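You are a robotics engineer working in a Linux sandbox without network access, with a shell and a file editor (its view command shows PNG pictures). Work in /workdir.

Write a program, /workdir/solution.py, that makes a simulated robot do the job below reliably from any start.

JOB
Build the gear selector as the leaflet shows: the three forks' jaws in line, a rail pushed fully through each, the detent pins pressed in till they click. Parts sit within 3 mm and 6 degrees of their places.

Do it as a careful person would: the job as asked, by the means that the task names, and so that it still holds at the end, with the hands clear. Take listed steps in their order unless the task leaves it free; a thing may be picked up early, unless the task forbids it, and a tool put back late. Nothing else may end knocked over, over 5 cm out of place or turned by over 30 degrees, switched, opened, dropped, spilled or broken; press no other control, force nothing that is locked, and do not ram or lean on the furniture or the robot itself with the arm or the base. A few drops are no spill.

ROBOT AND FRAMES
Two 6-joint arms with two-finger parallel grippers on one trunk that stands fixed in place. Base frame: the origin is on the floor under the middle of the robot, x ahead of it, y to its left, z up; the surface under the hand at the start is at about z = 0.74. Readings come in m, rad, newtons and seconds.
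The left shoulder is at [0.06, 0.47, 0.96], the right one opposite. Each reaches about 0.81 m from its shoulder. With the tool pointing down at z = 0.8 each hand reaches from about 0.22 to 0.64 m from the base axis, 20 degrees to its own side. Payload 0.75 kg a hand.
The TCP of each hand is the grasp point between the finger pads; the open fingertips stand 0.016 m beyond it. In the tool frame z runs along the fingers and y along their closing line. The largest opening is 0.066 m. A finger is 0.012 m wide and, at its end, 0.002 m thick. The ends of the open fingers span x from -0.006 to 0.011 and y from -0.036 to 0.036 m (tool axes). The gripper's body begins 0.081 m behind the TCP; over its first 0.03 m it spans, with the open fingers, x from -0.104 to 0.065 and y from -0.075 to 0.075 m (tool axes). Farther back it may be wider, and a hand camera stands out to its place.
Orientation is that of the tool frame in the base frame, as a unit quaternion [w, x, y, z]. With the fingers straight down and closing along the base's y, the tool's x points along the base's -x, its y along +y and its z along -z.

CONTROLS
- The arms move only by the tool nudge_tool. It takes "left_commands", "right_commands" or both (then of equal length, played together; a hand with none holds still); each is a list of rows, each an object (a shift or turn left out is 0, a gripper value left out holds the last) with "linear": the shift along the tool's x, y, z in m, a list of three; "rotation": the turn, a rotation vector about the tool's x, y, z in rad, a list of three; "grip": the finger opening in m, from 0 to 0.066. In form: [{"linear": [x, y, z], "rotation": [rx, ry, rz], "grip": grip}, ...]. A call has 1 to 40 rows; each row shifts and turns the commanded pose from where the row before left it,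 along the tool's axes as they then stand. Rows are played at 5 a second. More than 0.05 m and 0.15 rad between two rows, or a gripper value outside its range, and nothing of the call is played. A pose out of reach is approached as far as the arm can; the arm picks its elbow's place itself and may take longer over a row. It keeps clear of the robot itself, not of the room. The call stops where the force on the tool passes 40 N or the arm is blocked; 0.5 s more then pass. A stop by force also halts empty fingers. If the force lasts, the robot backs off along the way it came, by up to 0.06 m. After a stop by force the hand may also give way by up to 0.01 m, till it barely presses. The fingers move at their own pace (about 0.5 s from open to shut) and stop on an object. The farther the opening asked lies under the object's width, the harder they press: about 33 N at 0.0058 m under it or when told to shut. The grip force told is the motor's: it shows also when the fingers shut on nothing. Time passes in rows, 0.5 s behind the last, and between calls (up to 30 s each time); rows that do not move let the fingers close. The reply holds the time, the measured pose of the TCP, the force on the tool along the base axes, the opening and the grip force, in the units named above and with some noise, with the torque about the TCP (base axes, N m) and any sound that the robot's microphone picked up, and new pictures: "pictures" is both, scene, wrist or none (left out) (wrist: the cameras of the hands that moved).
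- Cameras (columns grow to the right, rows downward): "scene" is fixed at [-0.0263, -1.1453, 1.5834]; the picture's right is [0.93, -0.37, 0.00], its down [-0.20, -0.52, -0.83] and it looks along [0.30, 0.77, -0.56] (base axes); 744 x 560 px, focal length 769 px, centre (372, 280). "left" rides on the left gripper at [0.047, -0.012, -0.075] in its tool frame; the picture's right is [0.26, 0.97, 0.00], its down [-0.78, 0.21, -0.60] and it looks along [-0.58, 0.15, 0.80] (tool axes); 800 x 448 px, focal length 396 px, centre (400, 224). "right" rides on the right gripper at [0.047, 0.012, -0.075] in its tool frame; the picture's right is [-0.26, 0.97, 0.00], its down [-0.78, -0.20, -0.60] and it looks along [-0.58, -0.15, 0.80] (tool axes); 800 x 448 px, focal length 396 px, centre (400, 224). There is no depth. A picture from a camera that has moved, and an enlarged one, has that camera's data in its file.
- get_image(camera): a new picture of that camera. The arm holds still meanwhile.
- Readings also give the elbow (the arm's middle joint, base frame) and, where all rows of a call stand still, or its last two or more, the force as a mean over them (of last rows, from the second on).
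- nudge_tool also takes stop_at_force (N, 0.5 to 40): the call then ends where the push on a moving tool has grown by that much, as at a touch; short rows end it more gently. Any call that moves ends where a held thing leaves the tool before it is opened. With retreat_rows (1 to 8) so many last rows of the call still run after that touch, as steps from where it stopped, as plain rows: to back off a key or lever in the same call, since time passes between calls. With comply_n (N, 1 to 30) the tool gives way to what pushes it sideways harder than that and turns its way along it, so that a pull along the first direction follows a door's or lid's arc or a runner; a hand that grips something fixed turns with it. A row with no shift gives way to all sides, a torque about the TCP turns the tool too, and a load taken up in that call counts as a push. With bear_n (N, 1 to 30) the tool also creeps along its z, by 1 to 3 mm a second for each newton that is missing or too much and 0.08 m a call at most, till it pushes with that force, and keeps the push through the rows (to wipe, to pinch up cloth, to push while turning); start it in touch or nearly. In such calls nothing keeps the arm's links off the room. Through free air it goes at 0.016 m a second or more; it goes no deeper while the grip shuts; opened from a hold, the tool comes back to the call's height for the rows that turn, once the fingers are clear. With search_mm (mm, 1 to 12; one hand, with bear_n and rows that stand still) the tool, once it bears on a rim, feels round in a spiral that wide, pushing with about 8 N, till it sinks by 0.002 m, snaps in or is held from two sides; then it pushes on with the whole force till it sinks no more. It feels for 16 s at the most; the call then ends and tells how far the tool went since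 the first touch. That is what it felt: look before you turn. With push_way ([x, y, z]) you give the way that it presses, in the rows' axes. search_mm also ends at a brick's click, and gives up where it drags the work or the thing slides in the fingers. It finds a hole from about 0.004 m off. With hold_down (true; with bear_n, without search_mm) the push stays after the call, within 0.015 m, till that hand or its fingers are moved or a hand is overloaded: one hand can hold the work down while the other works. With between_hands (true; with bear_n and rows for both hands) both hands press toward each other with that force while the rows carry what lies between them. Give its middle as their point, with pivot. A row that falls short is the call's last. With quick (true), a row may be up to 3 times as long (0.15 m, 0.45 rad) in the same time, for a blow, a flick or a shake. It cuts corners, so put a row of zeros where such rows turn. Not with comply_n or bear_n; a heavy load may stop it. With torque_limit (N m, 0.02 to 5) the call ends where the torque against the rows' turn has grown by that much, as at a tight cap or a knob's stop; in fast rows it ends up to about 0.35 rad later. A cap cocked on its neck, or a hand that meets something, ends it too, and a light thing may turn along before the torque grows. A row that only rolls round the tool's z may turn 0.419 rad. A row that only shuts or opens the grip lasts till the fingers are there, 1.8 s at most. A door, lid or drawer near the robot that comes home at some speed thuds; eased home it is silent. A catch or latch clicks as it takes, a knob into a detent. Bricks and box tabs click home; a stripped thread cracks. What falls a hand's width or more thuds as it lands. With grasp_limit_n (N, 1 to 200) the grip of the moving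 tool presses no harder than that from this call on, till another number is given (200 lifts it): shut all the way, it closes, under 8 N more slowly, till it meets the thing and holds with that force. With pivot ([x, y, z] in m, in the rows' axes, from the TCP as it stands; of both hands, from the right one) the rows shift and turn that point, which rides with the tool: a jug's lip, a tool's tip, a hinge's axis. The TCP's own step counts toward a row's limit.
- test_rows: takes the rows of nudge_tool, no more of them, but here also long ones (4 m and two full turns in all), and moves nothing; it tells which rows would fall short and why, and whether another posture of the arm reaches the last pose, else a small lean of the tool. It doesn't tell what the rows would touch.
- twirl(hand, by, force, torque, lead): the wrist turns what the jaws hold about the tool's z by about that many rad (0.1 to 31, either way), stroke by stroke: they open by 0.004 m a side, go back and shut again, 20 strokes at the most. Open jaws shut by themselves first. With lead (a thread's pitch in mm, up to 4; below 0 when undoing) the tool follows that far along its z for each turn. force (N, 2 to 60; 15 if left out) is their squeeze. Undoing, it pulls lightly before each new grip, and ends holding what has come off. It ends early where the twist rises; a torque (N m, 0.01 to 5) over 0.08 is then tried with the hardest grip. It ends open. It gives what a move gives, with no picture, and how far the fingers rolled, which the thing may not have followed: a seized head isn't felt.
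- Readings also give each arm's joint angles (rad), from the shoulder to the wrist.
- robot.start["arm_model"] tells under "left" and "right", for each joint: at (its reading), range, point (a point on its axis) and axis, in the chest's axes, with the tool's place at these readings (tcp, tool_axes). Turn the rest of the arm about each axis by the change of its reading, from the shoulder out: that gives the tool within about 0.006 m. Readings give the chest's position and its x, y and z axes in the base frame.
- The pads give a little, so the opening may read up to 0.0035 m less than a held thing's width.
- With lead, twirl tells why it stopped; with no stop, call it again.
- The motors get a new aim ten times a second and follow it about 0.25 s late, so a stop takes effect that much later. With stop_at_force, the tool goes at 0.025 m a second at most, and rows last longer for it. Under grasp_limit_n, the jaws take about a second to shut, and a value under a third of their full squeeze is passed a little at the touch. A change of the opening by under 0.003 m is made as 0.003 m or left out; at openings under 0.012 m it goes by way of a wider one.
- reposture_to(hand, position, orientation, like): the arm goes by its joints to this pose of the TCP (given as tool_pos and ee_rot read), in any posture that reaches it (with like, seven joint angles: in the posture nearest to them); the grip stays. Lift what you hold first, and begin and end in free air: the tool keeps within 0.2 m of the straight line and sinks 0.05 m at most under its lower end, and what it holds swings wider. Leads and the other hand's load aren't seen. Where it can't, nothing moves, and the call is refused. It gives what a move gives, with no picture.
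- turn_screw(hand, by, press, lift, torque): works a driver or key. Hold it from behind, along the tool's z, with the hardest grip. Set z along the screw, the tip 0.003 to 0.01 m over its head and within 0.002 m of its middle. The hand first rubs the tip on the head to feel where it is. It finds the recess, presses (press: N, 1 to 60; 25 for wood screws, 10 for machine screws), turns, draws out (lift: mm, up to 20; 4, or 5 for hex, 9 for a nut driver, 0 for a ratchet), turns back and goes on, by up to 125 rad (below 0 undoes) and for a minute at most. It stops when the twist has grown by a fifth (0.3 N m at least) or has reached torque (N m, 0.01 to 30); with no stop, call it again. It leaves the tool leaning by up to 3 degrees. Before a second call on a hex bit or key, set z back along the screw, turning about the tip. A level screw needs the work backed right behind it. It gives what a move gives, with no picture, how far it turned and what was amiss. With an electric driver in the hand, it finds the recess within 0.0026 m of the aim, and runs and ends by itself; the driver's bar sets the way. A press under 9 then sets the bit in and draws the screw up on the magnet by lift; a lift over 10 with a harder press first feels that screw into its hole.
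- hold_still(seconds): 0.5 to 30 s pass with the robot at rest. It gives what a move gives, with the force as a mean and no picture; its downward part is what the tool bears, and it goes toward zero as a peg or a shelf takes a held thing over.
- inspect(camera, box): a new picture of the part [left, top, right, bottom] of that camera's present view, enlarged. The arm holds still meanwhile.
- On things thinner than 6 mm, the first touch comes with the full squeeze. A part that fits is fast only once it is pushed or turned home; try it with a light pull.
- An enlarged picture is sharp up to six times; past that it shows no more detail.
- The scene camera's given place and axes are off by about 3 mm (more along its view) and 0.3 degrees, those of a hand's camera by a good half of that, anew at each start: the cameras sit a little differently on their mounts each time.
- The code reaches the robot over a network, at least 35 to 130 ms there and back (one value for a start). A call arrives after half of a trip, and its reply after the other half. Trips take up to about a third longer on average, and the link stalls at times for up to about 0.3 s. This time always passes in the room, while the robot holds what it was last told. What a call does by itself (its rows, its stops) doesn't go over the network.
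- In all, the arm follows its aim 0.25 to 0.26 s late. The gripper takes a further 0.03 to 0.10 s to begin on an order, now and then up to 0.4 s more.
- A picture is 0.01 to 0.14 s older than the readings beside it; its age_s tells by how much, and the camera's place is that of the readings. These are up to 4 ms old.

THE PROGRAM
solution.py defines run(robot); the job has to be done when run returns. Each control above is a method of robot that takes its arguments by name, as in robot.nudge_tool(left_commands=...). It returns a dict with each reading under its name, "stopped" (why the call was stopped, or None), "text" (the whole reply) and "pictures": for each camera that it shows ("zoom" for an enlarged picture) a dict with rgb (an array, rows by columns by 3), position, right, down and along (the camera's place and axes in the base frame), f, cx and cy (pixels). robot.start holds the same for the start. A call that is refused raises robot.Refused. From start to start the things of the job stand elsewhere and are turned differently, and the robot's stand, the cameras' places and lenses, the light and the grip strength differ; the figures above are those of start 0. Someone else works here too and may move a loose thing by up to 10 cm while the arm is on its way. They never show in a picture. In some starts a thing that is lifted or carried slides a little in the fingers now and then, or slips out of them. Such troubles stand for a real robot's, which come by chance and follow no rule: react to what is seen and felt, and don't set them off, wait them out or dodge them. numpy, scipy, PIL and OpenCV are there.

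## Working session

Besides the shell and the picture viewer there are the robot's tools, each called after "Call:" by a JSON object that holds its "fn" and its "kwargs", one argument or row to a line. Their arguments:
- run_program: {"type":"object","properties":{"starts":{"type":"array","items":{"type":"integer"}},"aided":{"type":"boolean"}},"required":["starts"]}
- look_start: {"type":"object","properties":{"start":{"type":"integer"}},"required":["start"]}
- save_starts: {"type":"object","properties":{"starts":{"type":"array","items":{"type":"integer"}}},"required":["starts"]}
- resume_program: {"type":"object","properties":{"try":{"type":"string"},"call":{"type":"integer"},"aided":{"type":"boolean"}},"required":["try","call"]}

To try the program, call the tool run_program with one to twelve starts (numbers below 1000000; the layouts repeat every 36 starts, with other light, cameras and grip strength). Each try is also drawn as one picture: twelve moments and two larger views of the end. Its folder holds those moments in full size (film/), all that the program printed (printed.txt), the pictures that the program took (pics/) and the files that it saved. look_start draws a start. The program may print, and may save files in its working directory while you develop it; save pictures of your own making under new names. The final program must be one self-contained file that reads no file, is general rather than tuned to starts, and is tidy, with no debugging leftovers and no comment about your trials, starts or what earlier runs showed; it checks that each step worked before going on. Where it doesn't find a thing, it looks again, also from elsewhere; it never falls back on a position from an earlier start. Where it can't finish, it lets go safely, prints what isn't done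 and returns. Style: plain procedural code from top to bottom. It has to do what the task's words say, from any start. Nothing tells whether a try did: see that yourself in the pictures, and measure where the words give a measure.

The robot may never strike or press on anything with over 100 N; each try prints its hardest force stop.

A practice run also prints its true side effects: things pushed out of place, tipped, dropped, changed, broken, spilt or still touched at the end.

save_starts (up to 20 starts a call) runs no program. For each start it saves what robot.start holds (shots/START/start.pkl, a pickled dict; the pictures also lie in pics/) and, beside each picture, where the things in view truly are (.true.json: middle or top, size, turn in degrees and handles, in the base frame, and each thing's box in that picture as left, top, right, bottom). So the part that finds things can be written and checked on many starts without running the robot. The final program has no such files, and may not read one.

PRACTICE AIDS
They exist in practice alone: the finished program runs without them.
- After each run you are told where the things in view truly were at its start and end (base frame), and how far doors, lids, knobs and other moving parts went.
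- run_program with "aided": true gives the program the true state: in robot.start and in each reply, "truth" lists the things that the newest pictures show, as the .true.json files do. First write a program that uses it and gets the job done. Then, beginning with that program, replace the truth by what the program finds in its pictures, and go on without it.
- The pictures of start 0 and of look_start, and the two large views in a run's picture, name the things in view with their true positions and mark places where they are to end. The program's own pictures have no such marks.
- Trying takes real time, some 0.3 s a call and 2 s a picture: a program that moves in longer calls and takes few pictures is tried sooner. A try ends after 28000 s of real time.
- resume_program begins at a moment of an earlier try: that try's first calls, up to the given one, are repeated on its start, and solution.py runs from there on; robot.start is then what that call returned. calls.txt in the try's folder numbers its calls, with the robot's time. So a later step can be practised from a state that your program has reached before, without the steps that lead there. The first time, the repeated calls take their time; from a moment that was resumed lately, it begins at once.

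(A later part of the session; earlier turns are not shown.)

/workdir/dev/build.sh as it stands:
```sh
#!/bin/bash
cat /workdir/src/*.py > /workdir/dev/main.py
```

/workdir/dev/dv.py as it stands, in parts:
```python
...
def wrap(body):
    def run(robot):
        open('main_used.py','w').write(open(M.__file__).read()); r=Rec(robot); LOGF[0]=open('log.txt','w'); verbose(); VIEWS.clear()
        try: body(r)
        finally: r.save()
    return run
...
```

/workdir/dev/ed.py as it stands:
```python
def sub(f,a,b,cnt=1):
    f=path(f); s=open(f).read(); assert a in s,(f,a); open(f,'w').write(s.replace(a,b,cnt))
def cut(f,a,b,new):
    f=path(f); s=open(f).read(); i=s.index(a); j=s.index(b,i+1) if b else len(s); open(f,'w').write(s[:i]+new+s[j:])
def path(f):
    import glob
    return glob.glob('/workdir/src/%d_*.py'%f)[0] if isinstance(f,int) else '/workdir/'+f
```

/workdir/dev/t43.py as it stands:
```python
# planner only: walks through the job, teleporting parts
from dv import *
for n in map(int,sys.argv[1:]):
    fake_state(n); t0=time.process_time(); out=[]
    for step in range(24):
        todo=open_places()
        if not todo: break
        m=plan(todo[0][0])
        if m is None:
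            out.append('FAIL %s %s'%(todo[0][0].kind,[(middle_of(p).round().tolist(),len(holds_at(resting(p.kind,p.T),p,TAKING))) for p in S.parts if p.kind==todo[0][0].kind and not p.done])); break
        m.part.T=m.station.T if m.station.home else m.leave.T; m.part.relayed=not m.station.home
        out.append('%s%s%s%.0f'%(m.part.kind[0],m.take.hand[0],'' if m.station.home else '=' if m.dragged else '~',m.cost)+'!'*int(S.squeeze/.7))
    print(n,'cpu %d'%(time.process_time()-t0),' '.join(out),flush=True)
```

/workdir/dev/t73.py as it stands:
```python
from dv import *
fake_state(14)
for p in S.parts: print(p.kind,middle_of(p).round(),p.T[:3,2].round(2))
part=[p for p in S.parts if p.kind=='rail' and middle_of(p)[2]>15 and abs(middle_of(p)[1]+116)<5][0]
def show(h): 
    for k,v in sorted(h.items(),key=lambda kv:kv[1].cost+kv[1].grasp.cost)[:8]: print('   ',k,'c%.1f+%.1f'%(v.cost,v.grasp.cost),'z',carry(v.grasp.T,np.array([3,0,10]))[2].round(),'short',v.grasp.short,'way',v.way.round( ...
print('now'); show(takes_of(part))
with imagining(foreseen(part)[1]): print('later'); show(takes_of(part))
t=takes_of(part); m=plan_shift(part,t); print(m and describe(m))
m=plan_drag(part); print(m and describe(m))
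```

```bash
cd /workdir; cat src/90_run.py; cat dev/dv.py
```

```text
# --------------------------------------------------------------------------------------------------- job

def begin(robot):
    S.__dict__.clear()
    S.robot, S.base, S.errors, S.parts, S.leaflet, S.mount, S.white = robot, None, np.zeros(36), [], None, {}, {}
    S.arm, S.doubted = {hand: Record(held=None, way_out=None) for hand in HANDS}, []
    S.clicked, S.started, S.squeeze = False, False, 0.0
    note(robot.start)
    for hand in HANDS:
        S.mount[hand] = inv(links(hand, S.arm[hand].reading)[-1]) @ told_pose(robot.start["pictures"][hand])


def parkings(hand):
    """Folded postures, first those that hide least of the bench from the scene camera."""
    eye = 1000 * np.array(S.robot.start["pictures"]["scene"]["position"])
    spots = np.array([(x, y, BENCH_HEIGHT) for x in range(260, 700, 50) for y in range(-400, 401, 50)], float)
    outward = np.sign(SHOULDER[hand][1])

    def hides(q):
        frames = links(hand, q)
        boxes = [carry_boxes(T, b) for T, b in zip(frames[1:3] + frames[4:], LINK_BOXES[1:] + (HAND_BOXES,))]
        return hidden(spots, eye, np.concatenate(boxes)).mean() + 0.02 * abs(q[0] - outward * 0.5)

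    return sorted((np.array([outward * waist, -1.0, 2.35, 0, 1.2, 0]) for waist in (-1.2, -0.8, 0.1, 0.5, 0.9, 1.3)), key=hides)


def see_housing():
    """Folds the arms away, in other ways if need be, till the scene camera shows the housing; tells whether it does."""
    for postures in zip(*(parkings(hand) for hand in HANDS)):
        with suppress(S.robot.Refused):
            for hand, parked in zip(HANDS, postures):
                S.arm[hand].parked = parked
                reposture(hand, parked)
            S.scene = find_housing(S.robot.get_image(camera="scene")["pictures"]["scene"])
            if S.scene.placed:
                return True
    return False


def get_bearings():
    """Calibrates both arms on the housing, and gives the views taken for that."""
    S.leaflet = find_leaflet([S.scene])
    views = [S.scene]
    for hand in HANDS:
        side = np.array([1, np.sign(SHOULDER[hand][1]), 1])
        for target, wish, distance in (((0, 30, 30), (-0.5, 0.5, 1), 400), ((0, 0, 30), (-0.9, 0.1, 1), 330), ((0, 40, 30), (0.1, 1, 1), 300),
                                       ((30, 200, 0), (-0.3, 0.1, 1), 330), ((0, 0, 30), (-0.1, 0, 1), 280), ((0, 0, 30), (-0.8, 0.9, 1), 280)):
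            with suppress(Trouble):
                if look_at(hand, side * target, distance, 2 * unit(side * wish)):
                    views.append(picture_from(hand))
        park(hand)
    S.fixes = []
    for view in views:
        view.T = predict_camera(view)[0]
        localise(view, keep=True)
    calibrate()
    balance_white(views)
    return views


def look_around(spot):
    """A hand's views of the bench about a spot, from three sides."""
    hand, views = nearer_hand(spot), []
    points = spot * (1, 1, 0) + np.array([(x, y, 30) for x, y in product((-60, 0, 60), repeat=2)])
    park(OTHER[hand])
    for wish in (Z - 0.6 * X, Z + 0.7 * Y, Z - 0.7 * Y):
        if look_at(hand, points, 320, wish):
            views.append(picture_from(hand))
    return views


def look_further(views, spots, tried):
    """More views: of a patch that no part explains yet, and of the stretch of bench that has been seen least."""
    fresh = [spot for spot in spots[:3] if len(tried) < 8 and all(norm(spot - target) > 50 for target in tried)]
    tried += fresh[:1]
    return (look_around(fresh[0]) if fresh else look_where_unseen(views, tried)) + look_where_unseen(views, tried)


def survey(views):
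    """Looks over the bench, more and more closely, till all the parts are known exactly."""
    views, tried = views + scene_tiles(), []
    for _ in range(5):
        while S.doubted:
            views += look_around(S.doubted.pop())
        spots = detect_parts(views)
        while missing() and (more := look_further(views, spots, tried)):
            views += more
            spots = detect_parts(views)
        for part in [part for part in S.parts if not part.exact]:
            with suppress(Trouble):
                examine(part)
        if not S.doubted:
            break
    park_both()


def check_bench():
    """Examines anew any part that may have been stirred, or that the scene camera shows less plainly than before."""
    views = scene_tiles()
    for part in list(S.parts):
        result = fit_part(part.kind, part.T, views, believe(0.5, 0.5, 0.5, 0.5, 0.5, 0.5), part, (1.0, 0.8))
        was, part.plain = part.plain, result.quality
        if not part.exact or (result.count > 15 and result.quality < 0.6 * was):
            examine(part)


def shortfall(part, place):
    """How far a part still has to go along its way into a place, or None if it isn't on that way."""
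    if part.kind != place.kind:
        return None
    model = MODELS[part.kind]
    gap = place.T[:3, 3] - part.T[:3, 3]
    if model.round:
        mouth = carry(inv(part.T), carry(place.T, model.key) - ENTRY[part.kind] * place.way)
        entered = norm(mouth[:2]) < 4.5 and 0 < mouth[2] < model.key[2] - 2 and part.T[:3, 2] @ place.way > 0.93
    else:
        entered = norm(gap) < 2.5 and min(offset(T, place.T)[1] for T in like_poses(part.kind, part.T)) < 4
    return gap @ place.way if entered else None


def is_in_a_place(part):
    return any(shortfall(part, place) is not None for place in PLACES)


def open_places():
    """The places that aren't filled yet, in the leaflet's order, each with the part that is on its way in."""
    found = []
    for part in S.parts:
        part.done = is_in_a_place(part)
    for place in PLACES:
        part = next((part for part in S.parts if shortfall(part, place) is not None), None)
        if part is None or shortfall(part, place) > SEATED[place.kind]:
            found.append((place, part))
    return found


PLACES = make_places()


def work_on(place, part):
    """Does the next thing that a place needs."""
    if part is not None:
        (push_rail if place.kind == "rail" else press_pin)(part, place)
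        return
    for S.squeeze in (0.0, 0.8, 1.6):  # how much of the fingers' safety margin is given up
        move = next_move(place)
        if move is not None:
            return make_move(move)
    for part in loose_parts(place.kind):
        forget(part)
    survey([])
    raise Trouble(f"no way to bring a {place.kind} to its place")


def tidy_up():
    """Gets both hands into the open, empty and parked. A held part is laid on the bench, unless it sticks in its place."""
    for hand, arm in S.arm.items():
        check_hold(hand)
        part = arm.held
        if part is not None and not arm.synced and is_in_a_place(part):
            let_go(hand, arm.planned_grasp.width + min(LEAVING))
            examine(part)
        withdraw(hand)
    for hand, arm in S.arm.items():
        if arm.held is not None:
            lay_down(hand)
    park_both()


def assemble():
    """Works through the open places; gives up when many rounds in a row have filled none."""
    fewest, rounds, S.started = len(PLACES), 0, True
    while rounds < 16:
        rounds += 1
        try:
            tidy_up()
            if S.doubted:
                survey([])
            check_bench()
            to_do = open_places()
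            if not to_do:
                return
            if len(to_do) < fewest:
                fewest, rounds = len(to_do), 0
            work_on(*to_do[0])
        except (Trouble, S.robot.Refused) as trouble:
            print("Trouble:", trouble)


def finish():
    """Leaves the hands empty and clear, and says what isn't done."""
    for _ in range(3):
        with suppress(Trouble, S.robot.Refused):
            tidy_up()
            break
    left = [place.name for place, _ in open_places()]
    print("Not done: " + ", ".join(left) if left else "The gear selector is built.")


def run(robot):
    begin(robot)
    if not see_housing():
        print("Not done: the housing wasn't found, so no part is put in.")
        return
    try:
        survey(get_bearings())
    except (Trouble, robot.Refused) as trouble:
        print("Trouble:", trouble)
    assemble()
    finish()
import sys,pickle,json,glob,time,os
sys.path.insert(0,'/workdir/dev')
import numpy as np, cv2
import main as M
from main import *
from vis import mont
np.set_printoptions(linewidth=200,suppress=True,precision=2)
def start_of(n): return pickle.load(open(f'/workdir/shots/{n%36}/start.pkl','rb'))
def truth_of(n):
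    out={}
    for f in glob.glob(f'/workdir/shots/{n%36}/pics/*.true.json'):
        for t in json.load(open(f))['things']: out[(t['name'],)+tuple(t['centre'])]=t
    return list(out.values())
def origin_of(n):
    c=min((t['centre'] for t in truth_of(n) if t['name']=='cranked fork'),key=lambda c:c[0])
    return np.array([c[0]*1e3-85,c[1]*1e3-235.5,740])
def draw(view,items,sc=1,occl=True):
    im=cv2.resize(view.rgb,None,fx=sc,fy=sc,interpolation=cv2.INTER_CUBIC)
    for model,T in items:
        sh=shown_edges(model,T,view,view.arms if occl else None)
        for p,w in zip(sh.pixels,sh.weight): cv2.circle(im,tuple(int(a) for a in np.round((p*sc-.5)*8)),8,(255,0,0) if w==1 else (0,80,255),-1,cv2.LINE_AA,3)
    return im
def drawboxes(im,view,boxes,col=(255,255,0),sc=1):
    for b in boxes:
        C=np.array([b[3]+(np.array(s)*b[4])@b[:3] for s in product((-1,1),repeat=3)]); u,z=project(view,C)
        for i in range(8):
            for k in(1,2,4):
                if i&k==0 and z[i]>5 and z[i|k]>5: cv2.line(im,tuple(int(a) for a in u[i]*sc),tuple(int(a) for a in u[i|k]*sc),col,1,cv2.LINE_AA)
    return im
class Rec:
    def __init__(s,robot):
        s._r=robot; s.start=robot.start; s.Refused=robot.Refused; s.calls=[]; s._n=0; s._f=open('rec2.pkl','wb')
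        pickle.dump(dict(s.start,pictures={c:dict(p,rgb=cv2.imencode('.png',p['rgb'])[1]) for c,p in (s.start.get('pictures') or {}).items()}),s._f)
    def _put(s,name,k,r):
        if isinstance(r,dict):
            pics={}
            for c,p in (r.get('pictures') or {}).items(): pics[c]=dict(p,rgb=s._n); s._n+=1
            r=dict(r,pictures=pics)
        pickle.dump((len(s.calls),name,k,r),s._f); s._f.flush(); s.calls.append(None)
    def __getattr__(s,name):
        def f(**k):
            try: r=getattr(s._r,name)(**k)
            except s.Refused as e: s._put(name,k,e.args); raise
            s._put(name,k,r); return r
        return f
    def save(s): s._f.close()
def load_rec(run):
    d=rundir(run)
    if os.path.exists(d+'/rec.pkl'): return pickle.load(open(d+'/rec.pkl','rb'))
    f=open(d+'/rec2.pkl','rb'); start=pickle.load(f); calls=[]
    files=sorted((p for p in glob.glob(d+'/pics/*.png') if not os.path.basename(p).startswith('000_')),key=lambda p:int(os.path.basename(p).split('_')[0]))
    while True:
        try: i,n,k,r=pickle.load(f)
        except EOFError: break
        calls+=[('',{},None)]*(i-len(calls))+[(n,k,r)]
    pics=[p for _,_,r in calls if isinstance(r,dict) for p in r['pictures'].values()]
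    for p,name in zip(pics,files[len(files)-len(pics):]): p['rgb']=name
    return dict(start=start,calls=calls,extra=None)
class End(BaseException): pass
def unpk(r): return dict(r,pictures={c:dict(p,rgb=cv2.imread(p['rgb'])[...,::-1].copy() if isinstance(p['rgb'],str) else cv2.imdecode(p['rgb'],1)) for c,p in r['pictures'].items()})
def rundir(run): return sorted(glob.glob(f'/workdir/runs/{run}*'))[-1]
class Replay:
    class Refused(Exception): pass
    def __init__(s,run=None,stop=None,start=None):
        if start is not None: s.start=start; return
        d=load_rec(run); s.start=unpk(d['start']); s.calls=d['calls']; s.i=0; s.stop=stop or len(s.calls); s.extra=d['extra']; s.n=int(rundir(run).split('start')[-1])
    def __getattr__(s,name):
        def f(**k):
            if s.i>=s.stop or s.calls[s.i][0]!=name: raise End(s.i,name)
            r=s.calls[s.i][2]; s.i+=1
            if not isinstance(r,dict): raise s.Refused(*r)
            return unpk(r)
        return f
def ncall(): return len(getattr(S.robot,'calls',[])) if 'i' not in vars(S.robot) else S.robot.i
D6=np.array([1,1,1,57.3,57.3,57.3])
def verbose():
    if hasattr(M,'_v'): return
    M._v=1
    def patch(name,after=None,before=None):
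        f=getattr(M,name)
        def g(*a,**k):
            fr=sys._getframe(1); pre=before(fr,*a,**k) if before else None
            try: r=f(*a,**k)
            except Trouble as e:
                if not hasattr(e,'told'): e.told=1; LOG('TROUBLE in',name,ncall(),e)
                raise
            if after: after(fr,pre,r,*a,**k)
            return r
        setattr(M,name,g)
    def loc(fr,T0,v,*a,**k):
        d=to_twist(inv(T0)@v.T); LOG('  view call',ncall()-1,v.camera,'q %.2f n %d'%(v.quality,v.count),'corr %.1fmm %.2fdeg'%(norm(d[:3]),norm(d[3:])/DEG))
    patch('localise',loc,lambda fr,v,**k: predict_camera(v)[0])
    def st(fr,pre,r,hand,*a,**k):
        L=fr.f_locals
        if fr.f_code.co_name=='creep': logstep(hand,L['end'],L['way'],L['key'],L['behind'],LAST[0])
        else: LOG('    stir',ncall()-1,(carry(tool_pose(hand),L['key'])-L['start']).round(1),np.round(LAST[0][hand+'_ft_force']))
    patch('steer',st)
    patch('lean_on',lambda fr,pre,r,h,key,f: LOG('    lean',ncall()-1,carry(tool_pose(h),key).round(1),'F',S.arm[h].force.round(),'lag',((S.arm[h].reading-S.arm[h].aim)*1e3).round(),'q',(S.arm[h].reading*1e3).round()))
    def nt(fr,pre,r,*a):
        LAST[0]=r
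        if sound(r): LOG('  SOUND',ncall()-1,sound(r))
    patch('note',nt)
    def snap(fr,*a):
        if isinstance(S.robot,Rec): pickle.dump({k:v for k,v in vars(S).items() if k!='robot'},open('snap%d.pkl'%ncall(),'wb'))
    patch('work_on',None,snap); patch('take_up_play',lambda fr,pre,r,*a: ncall()>pre and LOG('    play taken up'),lambda *a: ncall())
    def fp(fr,pre,r,kind,T,views,belief,but=None,*a,**k):
        who=fr.f_code.co_name
        if who=='<genexpr>': who=fr.f_back.f_code.co_name
        if who in('refit','measure_held'):
            d=to_twist(inv(but.T)@r.T) if who=='refit' else to_twist(inv(tool_pose(fr.f_locals['hand']))@r.T@but.grasp)
            LOG(' ',who,ncall(),kind,'q %.2f n %d doubt %.2f'%(r.quality,r.count,doubt_about(but,r.information+belief)[0]),(d*D6).round(1),' '.join('%s%.2f'%(v.camera[0],f/max(s,1)) for v,f,s in zip(views,r.found,r.sought)))
        if who=='check_bench' and r.quality<0.75*but.plain: LOG('  bench',kind,'q %.2f n %d was %.2f'%(r.quality,r.count,but.plain))
    patch('fit_part',fp)
    patch('survey',lambda *a,**k: inventory(),lambda *a,**k: LOG('SURVEY',ncall()))
    patch('make_move',None,lambda fr,m: LOG('MOVE',ncall(),describe(m),'cpu %d'%time.process_time()))
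    for n in('push_rail','press_pin'): patch(n,None,lambda fr,*a,n=n: LOG(n.upper(),ncall()))
    def ex(fr,pre,r,part):
        near=min((p for p in PLACES if p.kind==part.kind),key=lambda p: norm(p.T[:3,3]-part.T[:3,3]))
        LOG(' examined',ncall(),part.kind,middle_of(part).round(1),part.T[:3,2].round(3),'short',shortfall(part,near),(part.T[:3,3]-near.T[:3,3]).round(1) if shortfall(part,near) is not None else '')
    patch('examine',ex)
    patch('set_grip',lambda fr,pre,r,hand,o: LOG(' grip',ncall()-1,hand,o,'->',round(r,1)))
    patch('creep',lambda fr,pre,r,*a,**k: LOG(' crept',ncall()-1,fr.f_code.co_name,'left %.1f'%r))
    patch('feel_in',lambda fr,pre,r,h,w: LOG(' felt',ncall()-1,LAST[0]['stopped'],[l for l in LAST[0]['text'].split('\n') if 'since the' in l],S.arm[h].force.round()))
    for n in('work_on','lay_down','tidy_up','take_hold','set_down','check_bench'): patch(n)
def gated(robot):
    import fcntl,ctypes
    f=open('/workdir/tmp/gate%d'%(os.getpid()%5),'w'); fcntl.flock(f,fcntl.LOCK_EX)
    M.begin(robot); assert M.see_housing(); M.survey(M.get_bearings()); f.close()
    import gc; gc.collect(); ctypes.CDLL('libc.so.6').malloc_trim(0)
    M.assemble(); M.finish()
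VIEWS=[]; LAST=[None]
LOGF=[None]
def LOG(*a):
    if LOGF[0] is None: print(*a)
    else: print(*a,file=LOGF[0],flush=True)
def wrap(body):
    def run(robot):
        open('main_used.py','w').write(open(M.__file__).read()); r=Rec(robot); LOGF[0]=open('log.txt','w'); verbose(); VIEWS.clear()
        try: body(r)
        finally: r.save()
    return run
def resumed(run,call,then=None):
    def body(robot):
        S.__dict__.update(pickle.load(open(rundir(run)+'/snap%d.pkl'%call,'rb'))); S.robot=robot; robot.start=unpk(load_rec(run)['start']); robot.calls+=[('',{},None)]*call
        for p in S.parts: p.relayed=getattr(p,'relayed',False); p.handy=getattr(p,'handy',False)
        S.clicked=False; S.doubted=getattr(S,'doubted',[]); S.started=True; S.squeeze=0
        (then or M.assemble)()
    return wrap(body)
def replay(body,run,stop=None,quiet=False):
    r=Replay(run,stop); VIEWS.clear()
    verbose()
    if quiet: LOGF[0]=open(os.devnull,'w')
    try: body(r)
    except End as e: print('replay ended',e.args)
    LOGF[0]=None
    return r
def truth_parts(things,origin):
    out=[]
    for t in things:
        c=np.array(t['centre'])*1e3-origin; yaw=t['yaw']*DEG; d=np.array([np.cos(yaw),np.sin(yaw),0]); n=t['name']
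        if n=='cranked fork': out.append(Record(kind=n,T=pose(c)@turn(2,yaw+np.pi/2)@shift(-30.5,0,-55)))
        elif n=='straight fork':
            T=pose(c)@turn(2,yaw+np.pi/2)@shift(z=-55)
            out.append(Record(kind=n,T=T,tilt=t['tilt']))
        elif n=='shift rail':
            if c[2]<8.4: d[2]=0.0145
            out.append(Record(kind='rail',T=along_z(c,-d,np.cross(Z,d))@shift(z=-112.5)))
        elif n=='detent pin': out.append(Record(kind='pin',T=along_z(c,d,np.cross(Z,d))@shift(z=-14)))
    for p in out: p.done=p.clicked=p.exact=p.relayed=p.handy=False; p.plain=0; p.quality=1
    return out
def ortho(v,T,x0,x1,z0,z1,y=0,sc=6,step=5,gamma=0.8):
    a,b=np.meshgrid(np.arange(x0,x1,1/sc),np.arange(z1,z0,-1/sc)); u,_=project(v,carry(T,np.dstack([a,0*a+y,b])))
    im=cv2.remap(np.uint8(255*(v.rgb/255)**gamma),(u[...,0]-.5).astype('f'),(u[...,1]-.5).astype('f'),cv2.INTER_CUBIC)
    for x in range(x0,x1,step):
        for z in range(z1,z0,-step): cv2.circle(im,((x-x0)*sc,(z1-z)*sc),2 if x%10==0 and z%10==0 else 1,(255,0,0),-1)
    for x in range(x0,x1,10): cv2.putText(im,str(x),((x-x0)*sc,12),0,.45,(255,255,0))
    for z in range(z1,z0,-10): cv2.putText(im,str(z),(0,(z1-z)*sc),0,.45,(255,255,0))
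    return im
def load_det(n):
    d=pickle.load(open(f'/workdir/tmp/det{n}.pkl','rb'))
    S.base,S.errors,S.white,S.arm,S.mount=d['base'],d['errors'],d['white'],d['arm'],d['mount']; S.parts=[]; S.leaflet=None
    return d['views'],d['first']
def compare(n,parts=None):
    tp=truth_parts(truth_of(n),origin_of(n)); parts=S.parts if parts is None else parts; out=[]
    mid=lambda p: carry(p.T,MODELS[p.kind].middle)
    used=set()
    for t in tp:
        c=[(norm(mid(p)-mid(t)),k) for k,p in enumerate(parts) if p.kind==t.kind]
        if not c or min(c)[0]>40: out.append('%s MISSING@%s'%(t.kind[:3],mid(t).round())); continue
        d,k=min(c); p=parts[k]; used.add(k)
        ax=2 if MODELS[p.kind].round else 0
        a=np.degrees(np.arccos(np.clip(p.T[:3,ax]@t.T[:3,ax],-1,1)))
        if p.kind=='straight fork': a=min(a,180-a)
        out.append('%s %.1f/%.0f q%.2f'%(t.kind[:3],d,a,p.quality))
    for k,p in enumerate(parts):
        if k not in used: out.append('EXTRA %s@%s q%.2f'%(p.kind[:3],mid(p).round(),p.quality))
    return ' | '.join(out)
LEAF=pickle.load(open('/workdir/dev/leaf.pkl','rb'))
def true_leaflet(n): return pose(-origin_of(n))@LEAF[n%36]
def views_of(run,stop=None,log=False,hook=None):
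    """re-localise every picture of a run, whatever the moves were"""
    d=load_rec(run); begin(Replay(start=unpk(d['start']))); out=[]
    for i,(name,k,r) in enumerate(d['calls'][:stop]):
        if not isinstance(r,dict): continue
        if 'left_opening' in r: note(r)
        if r.get('pictures'):
            r=unpk(r)
            for c,p in r['pictures'].items():
                cam=k['camera'] if c=='zoom' else c
                if S.base is None: v=find_housing(p)
                else:
                    v=make_view(cam,p); T0=v.T; v=M.localise(v); dd=to_twist(inv(T0)@v.T)
                    if log: print(len(out),'call',i,cam,'q %.2f n %d corr %.1fmm %.2fdeg'%(v.quality,v.count,norm(dd[:3]),norm(dd[3:])/DEG))
                v.call=i; out.append(v)
                if hook: hook(v,len(out)-1)
    return out
def fake_state(n):
    """a world with the true parts of layout n, arms parked"""
    begin(Replay(start=start_of(n))); S.base=S.first_base=pose(-origin_of(n)); S.fixes=[]
    S.parts=truth_parts(truth_of(n),origin_of(n))
    S.leaflet=true_leaflet(n)
    for h in HANDS: S.arm[h].reading=S.arm[h].parked=parkings(h)[0]
def describe(m):
    t=m.take.T@m.take.grasp.T; l=m.leave.T@m.leave.grasp.T
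    return '%s %s%s c%.1f(%.1f+%.1f) w%d tilt %d/%d z%d'%(m.part.kind[:3],m.take.hand[0],'' if m.station.home else ' DRAG' if m.dragged else ' RELAY',m.cost,m.take.cost,getattr(m.leave,'cost',0),m.take.grasp.width,np.degrees(np.arccos(-t[2,2])),np.degrees(np.arccos(min(1,-l[2,2]))),carry(m.take.grasp.T,np.array([3,0,10]))[2])

def logstep(hand,end,way,key,asked,reply):
    d=carry(tool_pose(hand),key)-carry(end,key); left=-d@way; r=to_twist(tool_pose(hand)@inv(end))[3:]*1e3
    LOG('    step %d behind %.1f left %.1f side'%(ncall()-1,asked,left),(d+left*way).round(1),'rot',r.round(),'F',np.round(reply[hand+'_ft_force'],0),reply['stopped'] or '')
def sound(reply):
    return ' '.join(l for l in reply['text'].split('\n') if 'sound' in l.lower() or 'heard' in l.lower() or 'thud' in l.lower())
def inventory():
    for p in S.parts: LOG('part',p.kind,middle_of(p).round(1),p.T[:3,2].round(2),'%.2f'%p.quality)
def joint_log(run):
    """per nudge/reposture call: (call, hand, aim, reading before, reading after, rows, reply text)"""
    d=load_rec(run); out=[]; cmd={}; rd=read_joints
    last={h:rd(d['start'],h) for h in HANDS}
    for i,(name,k,r) in enumerate(d['calls']):
        if not isinstance(r,dict): continue
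        if name=='reposture_to':
            w,x,y,z=k['orientation']; cmd[k['hand']]=pose(np.array(k['position'])*1e3,Rotation.from_quat([x,y,z,w]).as_matrix())
        if name=='nudge_tool':
            for h in HANDS:
                if h+'_commands' in k and h in cmd:
                    for row in k[h+'_commands']:
                        cmd[h]=cmd[h]@from_twist(np.r_[np.array(row.get('linear',[0,0,0]))*1e3,row.get('rotation',[0,0,0])])
                    if r['stopped'] or 'bear_n' in k: del cmd[h]
                    else: out.append(Record(call=i,hand=h,aim=solve_joints(h,cmd[h]),before=last[h],after=rd(r,h),rows=len(k[h+'_commands']),opening=r[h+'_opening'],t=r['t'],force=np.array(r[h+'_ft_force'])))
        if 'left_opening' in r: last={h:rd(r,h) for h in HANDS}
    return out
def at(run,call):
    """the state of a run at a snapshot, replaying on from there"""
    r=Replay(run); r.i=call; verbose(); S.__dict__.update(pickle.load(open(rundir(run)+'/snap%d.pkl'%call,'rb'))); S.robot=r
    S.doubted=getattr(S,'doubted',[]); S.squeeze=0; return r
def plan(place):
    for S.squeeze in (0,.8,1.6):
        m=M.next_move(place)
        if m: return m
```

```bash
cd /workdir; export OMP_NUM_THREADS=1 OPENBLAS_NUM_THREADS=1; PYTHONPATH=dev python3 -c "
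from ed import *
sub(70,'''product((34, 50, 155, 178, 211), (5.5, 3.0))''','''product((34, 50, 155, 178, 211), (5.5, 3.0))''')
sub(70,'((70, 0), (82, 0.5), (95, 0.8), (110, 1.4), (125, 2.0))','((48, 4.0), (59, 2.0), (70, 0), (82, 0.5), (95, 0.8), (110, 1.4), (125, 2.0))')
"; bash dev/build.sh; cd dev; python3 t73.py; nproc; (python3 t43.py 14 & python3 t43.py 35 & wait)
```

```text
cranked fork [ 85. 232.  62.] [0. 0. 1.]
straight fork [140. -14.  58.] [0. 0. 1.]
cranked fork [145. 232.  62.] [0. 0. 1.]
rail [  11. -116.   18.] [-1.    0.02  0.  ]
rail [  20. -208.   10.] [-0.83  0.56  0.  ]
rail [ 172. -270.   22.] [-0.  1.  0.]
pin [193. 318.   9.] [-0.86  0.52  0.  ]
pin [130. 149.   9.] [ 0.81 -0.59  0.  ]
pin [-97. -56.   9.] [ 0.91 -0.41  0.  ]
now
    ('right', 225) c6.1+4.0 z 46.0 short 45.0 way [ 0.  0. -1.]
    ('right', 179) c6.3+4.0 z 47.0 short 45.0 way [ 0.  0. -1.]
    ('right', 178) c7.6+4.0 z 47.0 short 45.0 way [ 0.  0. -1.]
later
    ('right', 225) c6.1+4.0 z 46.0 short 45.0 way [ 0.64  0.64 -0.42]
    ('right', 179) c6.3+4.0 z 47.0 short 45.0 way [ 0.64  0.64 -0.42]
rai r RELAY c12.1(6.1+0.7) w12 tilt 33/29 z46
None
1
35 cpu 72 cl3 sl3 cl~6 cr3 rr1 rr2 rl=4 rl~4 rr1 pl3 pl5 pl~4 pl3
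14 cpu 99 cl4 sr3 cl~7 cr3 rr2 rr2 rr11 pr4 pl~6 pl3 pl8
```

```bash
cd /workdir; export OMP_NUM_THREADS=1 OPENBLAS_NUM_THREADS=1; PYTHONPATH=dev python3 -c "
from ed import *
sub(70,'((48, 4.0), (59, 2.0), (70, 0),','((48, 4.0), (70, 0),')
"; bash dev/build.sh; cat > solution.py <<'E'
import os; os.environ['OMP_NUM_THREADS']=os.environ['OPENBLAS_NUM_THREADS']='1'
import sys; sys.path.insert(0,'/workdir/dev'); import dv
run=dv.wrap(dv.gated)
E
free -m; df -h /workdir | tail -1; du -sh runs
```

```text
               total        used        free      shared  buff/cache   available
Mem:            3984         428        3326          13         518        3556
Swap:              0           0           0
/dev/vda        252G   25G   57G  31% /
21G	runs
```

Call:
{"fn": "run_program", "kwargs": {
  "starts": [149,150,151,152,157,158,160,165,166,174,175]
}}

```text
start 149: the program ran to its end; ended at 2398 s after 1492 calls; force stops 0; side effects: none; picture: runs/038_start149/film.png
truly, at the start (base frame, m): cranked fork middle [0.505, 0.175, 0.799], turned 0.0 degrees; straight fork middle [0.413, 0.235, 0.795], turned 73.0 degrees; cranked fork middle [0.565, 0.175, 0.799], turned 0.0 degrees; shift rail middle [0.447, -0.426, 0.748], turned 80.0 degrees; shift rail middle [0.445, -0.232, 0.747], turned 1.0 degrees; shift rail middle [0.609, -0.113, 0.747], turned 86.0 degrees; detent pin middle [0.254, 0.273, 0.749], turned 118.0 degrees; detent pin middle [0.326, -0.056, 0.749], turned 43.0 degrees; detent pin middle [0.314, 0.206, 0.749], turned -28.0 degrees; leaflet middle [0.75, -0.128, 0.873], turned -90.0 degrees
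truly, at the end (base frame, m): cranked fork middle [0.412, -0.038, 0.815], turned -90.0 degrees; straight fork middle [0.42, -0.08, 0.815], turned 90.0 degrees; cranked fork middle [0.428, -0.122, 0.815], turned 90.0 degrees; shift rail middle [0.458, -0.073, 0.78], turned -90.0 degrees; shift rail middle [0.42, -0.073, 0.78], turned -90.0 degrees; shift rail middle [0.382, -0.073, 0.78], turned -90.0 degrees; detent pin middle [0.458, 0.01, 0.799], turned 91.0 degrees; detent pin middle [0.382, 0.01, 0.798], turned -171.0 degrees; detent pin middle [0.42, 0.01, 0.799], turned 75.0 degrees
The gear selector is built.

start 150: the program ran to its end; ended at 5957 s after 4175 calls; force stops 0; side effects: none; picture: runs/038_start150/film.png
truly, at the start (base frame, m): cranked fork middle [0.505, 0.225, 0.799], turned 0.0 degrees; straight fork middle [0.71, 0.215, 0.795], turned 162.0 degrees; cranked fork middle [0.565, 0.225, 0.799], turned 0.0 degrees; shift rail middle [0.508, -0.281, 0.762], turned -90.0 degrees; shift rail middle [0.55, -0.281, 0.762], turned -90.0 degrees; shift rail middle [0.402, -0.292, 0.747], turned 116.0 degrees; detent pin middle [0.282, 0.236, 0.749], turned 143.0 degrees; detent pin middle [0.424, 0.311, 0.749], turned -65.0 degrees; detent pin middle [0.316, -0.083, 0.748], turned 171.0 degrees
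truly, at the end (base frame, m): cranked fork middle [0.427, -0.072, 0.815], turned 90.0 degrees; straight fork middle [0.42, -0.03, 0.815], turned 90.0 degrees; cranked fork middle [0.279, 0.043, 0.795], turned -159.0 degrees; shift rail middle [0.42, -0.024, 0.78], turned -90.0 degrees; shift rail middle [0.382, -0.091, 0.78], turned -90.0 degrees; shift rail middle [0.458, -0.023, 0.78], turned -90.0 degrees; detent pin middle [0.282, 0.236, 0.749], turned 143.0 degrees; detent pin middle [0.424, 0.311, 0.749], turned -65.0 degrees; detent pin middle [0.316, -0.083, 0.748], turned 171.0 degrees
Trouble: the left arm was stopped: stopped in row 9 (left hand): the held thing left the tool; the commanded pose is now the measured one
Trouble: the cranked fork has slipped out of the fingers
Trouble: the right arm was stopped: stopped in row 14 (right hand): the held thing left the tool; the commanded pose is now the measured one
Trouble: the rail has slipped out of the fingers
Trouble: the cranked fork isn't where it was
Trouble: the cranked fork doesn't go in
Trouble: the cranked fork doesn't go in
Trouble: the cranked fork doesn't go in
Trouble: the cranked fork doesn't go in
Trouble: the cranked fork doesn't go in
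Trouble: the cranked fork doesn't go in
Trouble: the cranked fork doesn't go in
Trouble: the cranked fork doesn't go in
Trouble: the cranked fork doesn't go in
Trouble: the left arm was stopped: stopped in row 7 (left hand): the held thing left the tool; the commanded pose is now the measured one
Trouble: the cranked fork has slipped out of the fingers
Trouble: the cranked fork doesn't go in
Trouble: the cranked fork doesn't go in
Not done: the near lane's cranked fork, the near lane's rail, the far lane's pin, the middle lane's pin, the near lane's pin

start 151: the program ran to its end; ended at 3537 s after 1931 calls; force stops 0; side effects: none; picture: runs/038_start151/film.png
truly, at the start (base frame, m): cranked fork middle [0.505, 0.176, 0.799], turned 0.0 degrees; straight fork middle [0.274, -0.042, 0.795], turned 179.0 degrees; cranked fork middle [0.565, 0.176, 0.799], turned 0.0 degrees; shift rail middle [0.456, -0.293, 0.747], turned 72.0 degrees; shift rail middle [0.55, -0.33, 0.762], turned -90.0 degrees; shift rail middle [0.592, -0.33, 0.762], turned -90.0 degrees; detent pin middle [0.6, 0.058, 0.749], turned -175.0 degrees; detent pin middle [0.384, 0.273, 0.749], turned 105.0 degrees; detent pin middle [0.559, 0.269, 0.749], turned 118.0 degrees
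truly, at the end (base frame, m): cranked fork middle [0.412, -0.037, 0.815], turned -90.0 degrees; straight fork middle [0.42, -0.079, 0.815], turned -90.0 degrees; cranked fork middle [0.427, -0.121, 0.815], turned 90.0 degrees; shift rail middle [0.382, -0.073, 0.78], turned -90.0 degrees; shift rail middle [0.458, -0.073, 0.78], turned -90.0 degrees; shift rail middle [0.42, -0.073, 0.78], turned -90.0 degrees; detent pin middle [0.6, 0.058, 0.749], turned -175.0 degrees; detent pin middle [0.458, 0.01, 0.799], turned 169.0 degrees; detent pin middle [0.42, 0.01, 0.798], turned 119.0 degrees
Trouble: the left arm was stopped: stopped in row 8 (left hand): the held thing left the tool; the commanded pose is now the measured one
Trouble: the cranked fork has slipped out of the fingers
Trouble: no way to bring a pin to its place
Trouble: no way to bring a pin to its place
Trouble: no way to bring a pin to its place
Trouble: no way to bring a pin to its place
Trouble: no way to bring a pin to its place
Trouble: no way to bring a pin to its place
Trouble: no way to bring a pin to its place
Trouble: no way to bring a pin to its place
Trouble: no way to bring a pin to its place
Trouble: no way to bring a pin to its place
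Trouble: no way to bring a pin to its place
Trouble: no way to bring a pin to its place
Trouble: no way to bring a pin to its place
Trouble: no way to bring a pin to its place
Trouble: no way to bring a pin to its place
Trouble: no way to bring a pin to its place
Trouble: no way to bring a pin to its place
Not done: the near lane's pin

start 152: the program ran to its end; ended at 2636 s after 1527 calls; force stops 0; side effects: none; picture: runs/038_start152/film.png
truly, at the start (base frame, m): cranked fork middle [0.505, 0.126, 0.799], turned 0.0 degrees; straight fork middle [0.527, 0.008, 0.795], turned 107.0 degrees; cranked fork middle [0.565, 0.126, 0.799], turned 0.0 degrees; shift rail middle [0.508, -0.38, 0.762], turned -90.0 degrees; shift rail middle [0.55, -0.38, 0.762], turned -90.0 degrees; shift rail middle [0.385, -0.309, 0.754], turned -70.0 degrees; detent pin middle [0.548, -0.182, 0.749], turned -37.0 degrees; detent pin middle [0.423, 0.133, 0.753], turned 95.0 degrees; detent pin middle [0.421, 0.187, 0.749], turned -119.0 degrees
truly, at the end (base frame, m): cranked fork middle [0.413, -0.087, 0.815], turned -90.0 degrees; straight fork middle [0.42, -0.129, 0.815], turned 90.0 degrees; cranked fork middle [0.428, -0.171, 0.815], turned 90.0 degrees; shift rail middle [0.42, -0.123, 0.78], turned -90.0 degrees; shift rail middle [0.382, -0.123, 0.78], turned -90.0 degrees; shift rail middle [0.458, -0.123, 0.78], turned -90.0 degrees; detent pin middle [0.42, -0.04, 0.799], turned 146.0 degrees; detent pin middle [0.382, -0.04, 0.798], turned 82.0 degrees; detent pin middle [0.458, -0.04, 0.798], turned 98.0 degrees
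Trouble: the left arm was stopped: stopped in row 6 (left hand): the held thing left the tool; the commanded pose is now the measured one
Trouble: the pin has slipped out of the fingers
The gear selector is built.

start 157: the program ran to its end; ended at 2420 s after 1380 calls; force stops 0; side effects: none; picture: runs/038_start157/film.png
truly, at the start (base frame, m): cranked fork middle [0.455, 0.075, 0.799], turned 0.0 degrees; straight fork middle [0.355, 0.103, 0.795], turned -90.0 degrees; cranked fork middle [0.515, 0.075, 0.799], turned 0.0 degrees; shift rail middle [0.458, -0.431, 0.762], turned -90.0 degrees; shift rail middle [0.41, -0.423, 0.747], turned -89.0 degrees; shift rail middle [0.529, -0.236, 0.747], turned 104.0 degrees; detent pin middle [0.378, 0.239, 0.749], turned 38.0 degrees; detent pin middle [0.36, 0.193, 0.749], turned 29.0 degrees; detent pin middle [0.401, 0.006, 0.749], turned -72.0 degrees
truly, at the end (base frame, m): cranked fork middle [0.363, -0.138, 0.815], turned -90.0 degrees; straight fork middle [0.37, -0.18, 0.815], turned -90.0 degrees; cranked fork middle [0.377, -0.222, 0.815], turned 90.0 degrees; shift rail middle [0.332, -0.173, 0.78], turned -90.0 degrees; shift rail middle [0.37, -0.173, 0.78], turned -90.0 degrees; shift rail middle [0.408, -0.173, 0.78], turned -90.0 degrees; detent pin middle [0.37, -0.09, 0.798], turned 144.0 degrees; detent pin middle [0.408, -0.09, 0.798], turned 97.0 degrees; detent pin middle [0.332, -0.09, 0.799], turned -1.0 degrees
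The gear selector is built.

start 158: the program ran to its end; ended at 2817 s after 1642 calls; force stops 0; side effects: none; picture: runs/038_start158/film.png
truly, at the start (base frame, m): cranked fork middle [0.505, 0.075, 0.799], turned 0.0 degrees; straight fork middle [0.56, -0.175, 0.795], turned 10.0 degrees; cranked fork middle [0.565, 0.075, 0.799], turned 0.0 degrees; shift rail middle [0.43, -0.276, 0.758], turned -1.0 degrees; shift rail middle [0.44, -0.368, 0.75], turned -34.0 degrees; shift rail middle [0.592, -0.431, 0.762], turned -90.0 degrees; detent pin middle [0.61, 0.16, 0.749], turned 149.0 degrees; detent pin middle [0.553, -0.013, 0.749], turned -36.0 degrees; detent pin middle [0.327, -0.217, 0.749], turned -24.0 degrees
truly, at the end (base frame, m): cranked fork middle [0.412, -0.138, 0.815], turned -90.0 degrees; straight fork middle [0.42, -0.18, 0.815], turned 90.0 degrees; cranked fork middle [0.427, -0.222, 0.815], turned 90.0 degrees; shift rail middle [0.382, -0.173, 0.78], turned -90.0 degrees; shift rail middle [0.458, -0.173, 0.78], turned -90.0 degrees; shift rail middle [0.42, -0.173, 0.78], turned -90.0 degrees; detent pin middle [0.42, -0.09, 0.798], turned 78.0 degrees; detent pin middle [0.382, -0.09, 0.798], turned 90.0 degrees; detent pin middle [0.458, -0.09, 0.798], turned 141.0 degrees
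The gear selector is built.

start 160: the program ran to its end; ended at 3272 s after 1738 calls; force stops 0; side effects: none; picture: runs/038_start160/film.png
truly, at the start (base frame, m): cranked fork middle [0.505, 0.126, 0.799], turned 0.0 degrees; straight fork middle [0.454, 0.253, 0.795], turned -4.0 degrees; cranked fork middle [0.565, 0.126, 0.799], turned 0.0 degrees; shift rail middle [0.366, -0.246, 0.756], turned 135.0 degrees; shift rail middle [0.591, -0.249, 0.757], turned 91.0 degrees; shift rail middle [0.68, -0.438, 0.747], turned -156.0 degrees; detent pin middle [0.585, 0.204, 0.749], turned -69.0 degrees; detent pin middle [0.297, 0.056, 0.749], turned -137.0 degrees; detent pin middle [0.564, -0.101, 0.749], turned 92.0 degrees
truly, at the end (base frame, m): cranked fork middle [0.413, -0.087, 0.815], turned -90.0 degrees; straight fork middle [0.42, -0.129, 0.815], turned -90.0 degrees; cranked fork middle [0.428, -0.171, 0.815], turned 90.0 degrees; shift rail middle [0.42, -0.123, 0.78], turned -90.0 degrees; shift rail middle [0.458, -0.123, 0.78], turned -90.0 degrees; shift rail middle [0.382, -0.123, 0.78], turned -90.0 degrees; detent pin middle [0.458, -0.04, 0.799], turned 92.0 degrees; detent pin middle [0.42, -0.04, 0.798], turned 92.0 degrees; detent pin middle [0.382, -0.04, 0.799], turned 165.0 degrees
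Trouble: the right arm was stopped: stopped in row 9 (right hand): the held thing left the tool; the commanded pose is now the measured one
Trouble: the cranked fork has slipped out of the fingers
Trouble: the rail isn't where it was
Trouble: no way to bring a rail to its place
Trouble: the right arm was stopped: stopped in row 6 (right hand): the held thing left the tool; the commanded pose is now the measured one
Trouble: the rail has slipped out of the fingers
The gear selector is built.

start 165: the program ran to its end; ended at 2520 s after 1548 calls; force stops 1, the hardest at 40 N; side effects: none; picture: runs/038_start165/film.png
truly, at the start (base frame, m): cranked fork middle [0.405, 0.075, 0.799], turned 0.0 degrees; straight fork middle [0.434, -0.128, 0.795], turned -42.0 degrees; cranked fork middle [0.465, 0.075, 0.799], turned 0.0 degrees; shift rail middle [0.365, -0.5, 0.75], turned -114.0 degrees; shift rail middle [0.45, -0.431, 0.762], turned -90.0 degrees; shift rail middle [0.492, -0.431, 0.762], turned -90.0 degrees; detent pin middle [0.431, -0.046, 0.749], turned 52.0 degrees; detent pin middle [0.395, 0.205, 0.749], turned 101.0 degrees; detent pin middle [0.29, -0.299, 0.749], turned 137.0 degrees; leaflet middle [0.658, -0.267, 0.873], turned -91.0 degrees
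truly, at the end (base frame, m): cranked fork middle [0.313, -0.138, 0.815], turned -90.0 degrees; straight fork middle [0.32, -0.18, 0.815], turned -90.0 degrees; cranked fork middle [0.328, -0.222, 0.815], turned 90.0 degrees; shift rail middle [0.358, -0.173, 0.78], turned -90.0 degrees; shift rail middle [0.32, -0.173, 0.78], turned -90.0 degrees; shift rail middle [0.282, -0.173, 0.78], turned -90.0 degrees; detent pin middle [0.32, -0.09, 0.798], turned 135.0 degrees; detent pin middle [0.358, -0.09, 0.798], turned 91.0 degrees; detent pin middle [0.282, -0.09, 0.799], turned 120.0 degrees
Trouble: the right arm was stopped: stopped in row 1 (right hand): the force on the tool passed its limit at 40 N (the readings are from after the stop); the commanded pose is now the measured one
The gear selector is built.

start 166: the program ran to its end; ended at 2517 s after 1447 calls; force stops 0; side effects: none; picture: runs/038_start166/film.png
truly, at the start (base frame, m): cranked fork middle [0.505, 0.225, 0.799], turned 0.0 degrees; straight fork middle [0.55, -0.087, 0.795], turned -6.0 degrees; cranked fork middle [0.565, 0.225, 0.799], turned 0.0 degrees; shift rail middle [0.395, -0.261, 0.747], turned 120.0 degrees; shift rail middle [0.55, -0.281, 0.762], turned -90.0 degrees; shift rail middle [0.628, -0.238, 0.747], turned -89.0 degrees; detent pin middle [0.5, 0.319, 0.749], turned -173.0 degrees; detent pin middle [0.283, 0.253, 0.749], turned -19.0 degrees; detent pin middle [0.303, 0.319, 0.749], turned -77.0 degrees
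truly, at the end (base frame, m): cranked fork middle [0.428, -0.072, 0.815], turned 90.0 degrees; straight fork middle [0.42, -0.03, 0.815], turned 90.0 degrees; cranked fork middle [0.412, 0.012, 0.815], turned -90.0 degrees; shift rail middle [0.458, -0.023, 0.78], turned -90.0 degrees; shift rail middle [0.42, -0.023, 0.78], turned -90.0 degrees; shift rail middle [0.382, -0.023, 0.78], turned -90.0 degrees; detent pin middle [0.42, 0.06, 0.799], turned 100.0 degrees; detent pin middle [0.382, 0.06, 0.798], turned 178.0 degrees; detent pin middle [0.458, 0.06, 0.799], turned 74.0 degrees
Trouble: the right arm was stopped: stopped in row 14 (right hand): the held thing left the tool; the commanded pose is now the measured one
Trouble: the rail has slipped out of the fingers
The gear selector is built.

start 174: the program ran to its end; ended at 2795 s after 1650 calls; force stops 0; side effects: none; picture: runs/038_start174/film.png
truly, at the start (base frame, m): cranked fork middle [0.505, 0.225, 0.799], turned 0.0 degrees; straight fork middle [0.621, -0.028, 0.795], turned -4.0 degrees; cranked fork middle [0.565, 0.225, 0.799], turned 0.0 degrees; shift rail middle [0.545, -0.009, 0.747], turned 90.0 degrees; shift rail middle [0.55, -0.304, 0.762], turned -90.0 degrees; shift rail middle [0.412, -0.253, 0.747], turned 104.0 degrees; detent pin middle [0.384, 0.354, 0.749], turned 69.0 degrees; detent pin middle [0.586, 0.065, 0.749], turned 167.0 degrees
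truly, at the end (base frame, m): cranked fork middle [0.412, 0.012, 0.815], turned -90.0 degrees; straight fork middle [0.42, -0.03, 0.815], turned 90.0 degrees; cranked fork middle [0.427, -0.072, 0.815], turned 90.0 degrees; shift rail middle [0.382, -0.023, 0.78], turned -90.0 degrees; shift rail middle [0.42, -0.023, 0.78], turned -90.0 degrees; shift rail middle [0.458, -0.023, 0.78], turned -90.0 degrees; detent pin middle [0.458, 0.06, 0.798], turned 90.0 degrees; detent pin middle [0.382, 0.06, 0.799], turned -81.0 degrees; detent pin middle [0.42, 0.06, 0.798], turned 78.0 degrees
Trouble: the left arm was stopped: stopped in row 9 (left hand): the held thing left the tool; the commanded pose is now the measured one
Trouble: the pin has slipped out of the fingers
Trouble: the left arm was stopped: stopped in row 9 (left hand): the held thing left the tool; the commanded pose is now the measured one
Trouble: the pin has slipped out of the fingers
The gear selector is built.

start 175: the program ran to its end; ended at 2585 s after 1490 calls; force stops 0; side effects: none; picture: runs/038_start175/film.png
truly, at the start (base frame, m): cranked fork middle [0.505, 0.126, 0.799], turned 0.0 degrees; straight fork middle [0.69, 0.133, 0.795], turned 147.0 degrees; cranked fork middle [0.565, 0.126, 0.799], turned 0.0 degrees; shift rail middle [0.418, -0.39, 0.747], turned -51.0 degrees; shift rail middle [0.55, -0.38, 0.762], turned -90.0 degrees; shift rail middle [0.554, -0.151, 0.747], turned 66.0 degrees; detent pin middle [0.453, 0.132, 0.753], turned -117.0 degrees; detent pin middle [0.566, -0.009, 0.749], turned 21.0 degrees; detent pin middle [0.365, 0.242, 0.749], turned 131.0 degrees
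truly, at the end (base frame, m): cranked fork middle [0.413, -0.087, 0.815], turned -90.0 degrees; straight fork middle [0.42, -0.129, 0.815], turned 90.0 degrees; cranked fork middle [0.427, -0.171, 0.815], turned 90.0 degrees; shift rail middle [0.458, -0.123, 0.78], turned -90.0 degrees; shift rail middle [0.42, -0.123, 0.78], turned -90.0 degrees; shift rail middle [0.382, -0.123, 0.78], turned -90.0 degrees; detent pin middle [0.42, -0.04, 0.798], turned 102.0 degrees; detent pin middle [0.382, -0.04, 0.799], turned 108.0 degrees; detent pin middle [0.458, -0.04, 0.799], turned 97.0 degrees
The gear selector is built.
```

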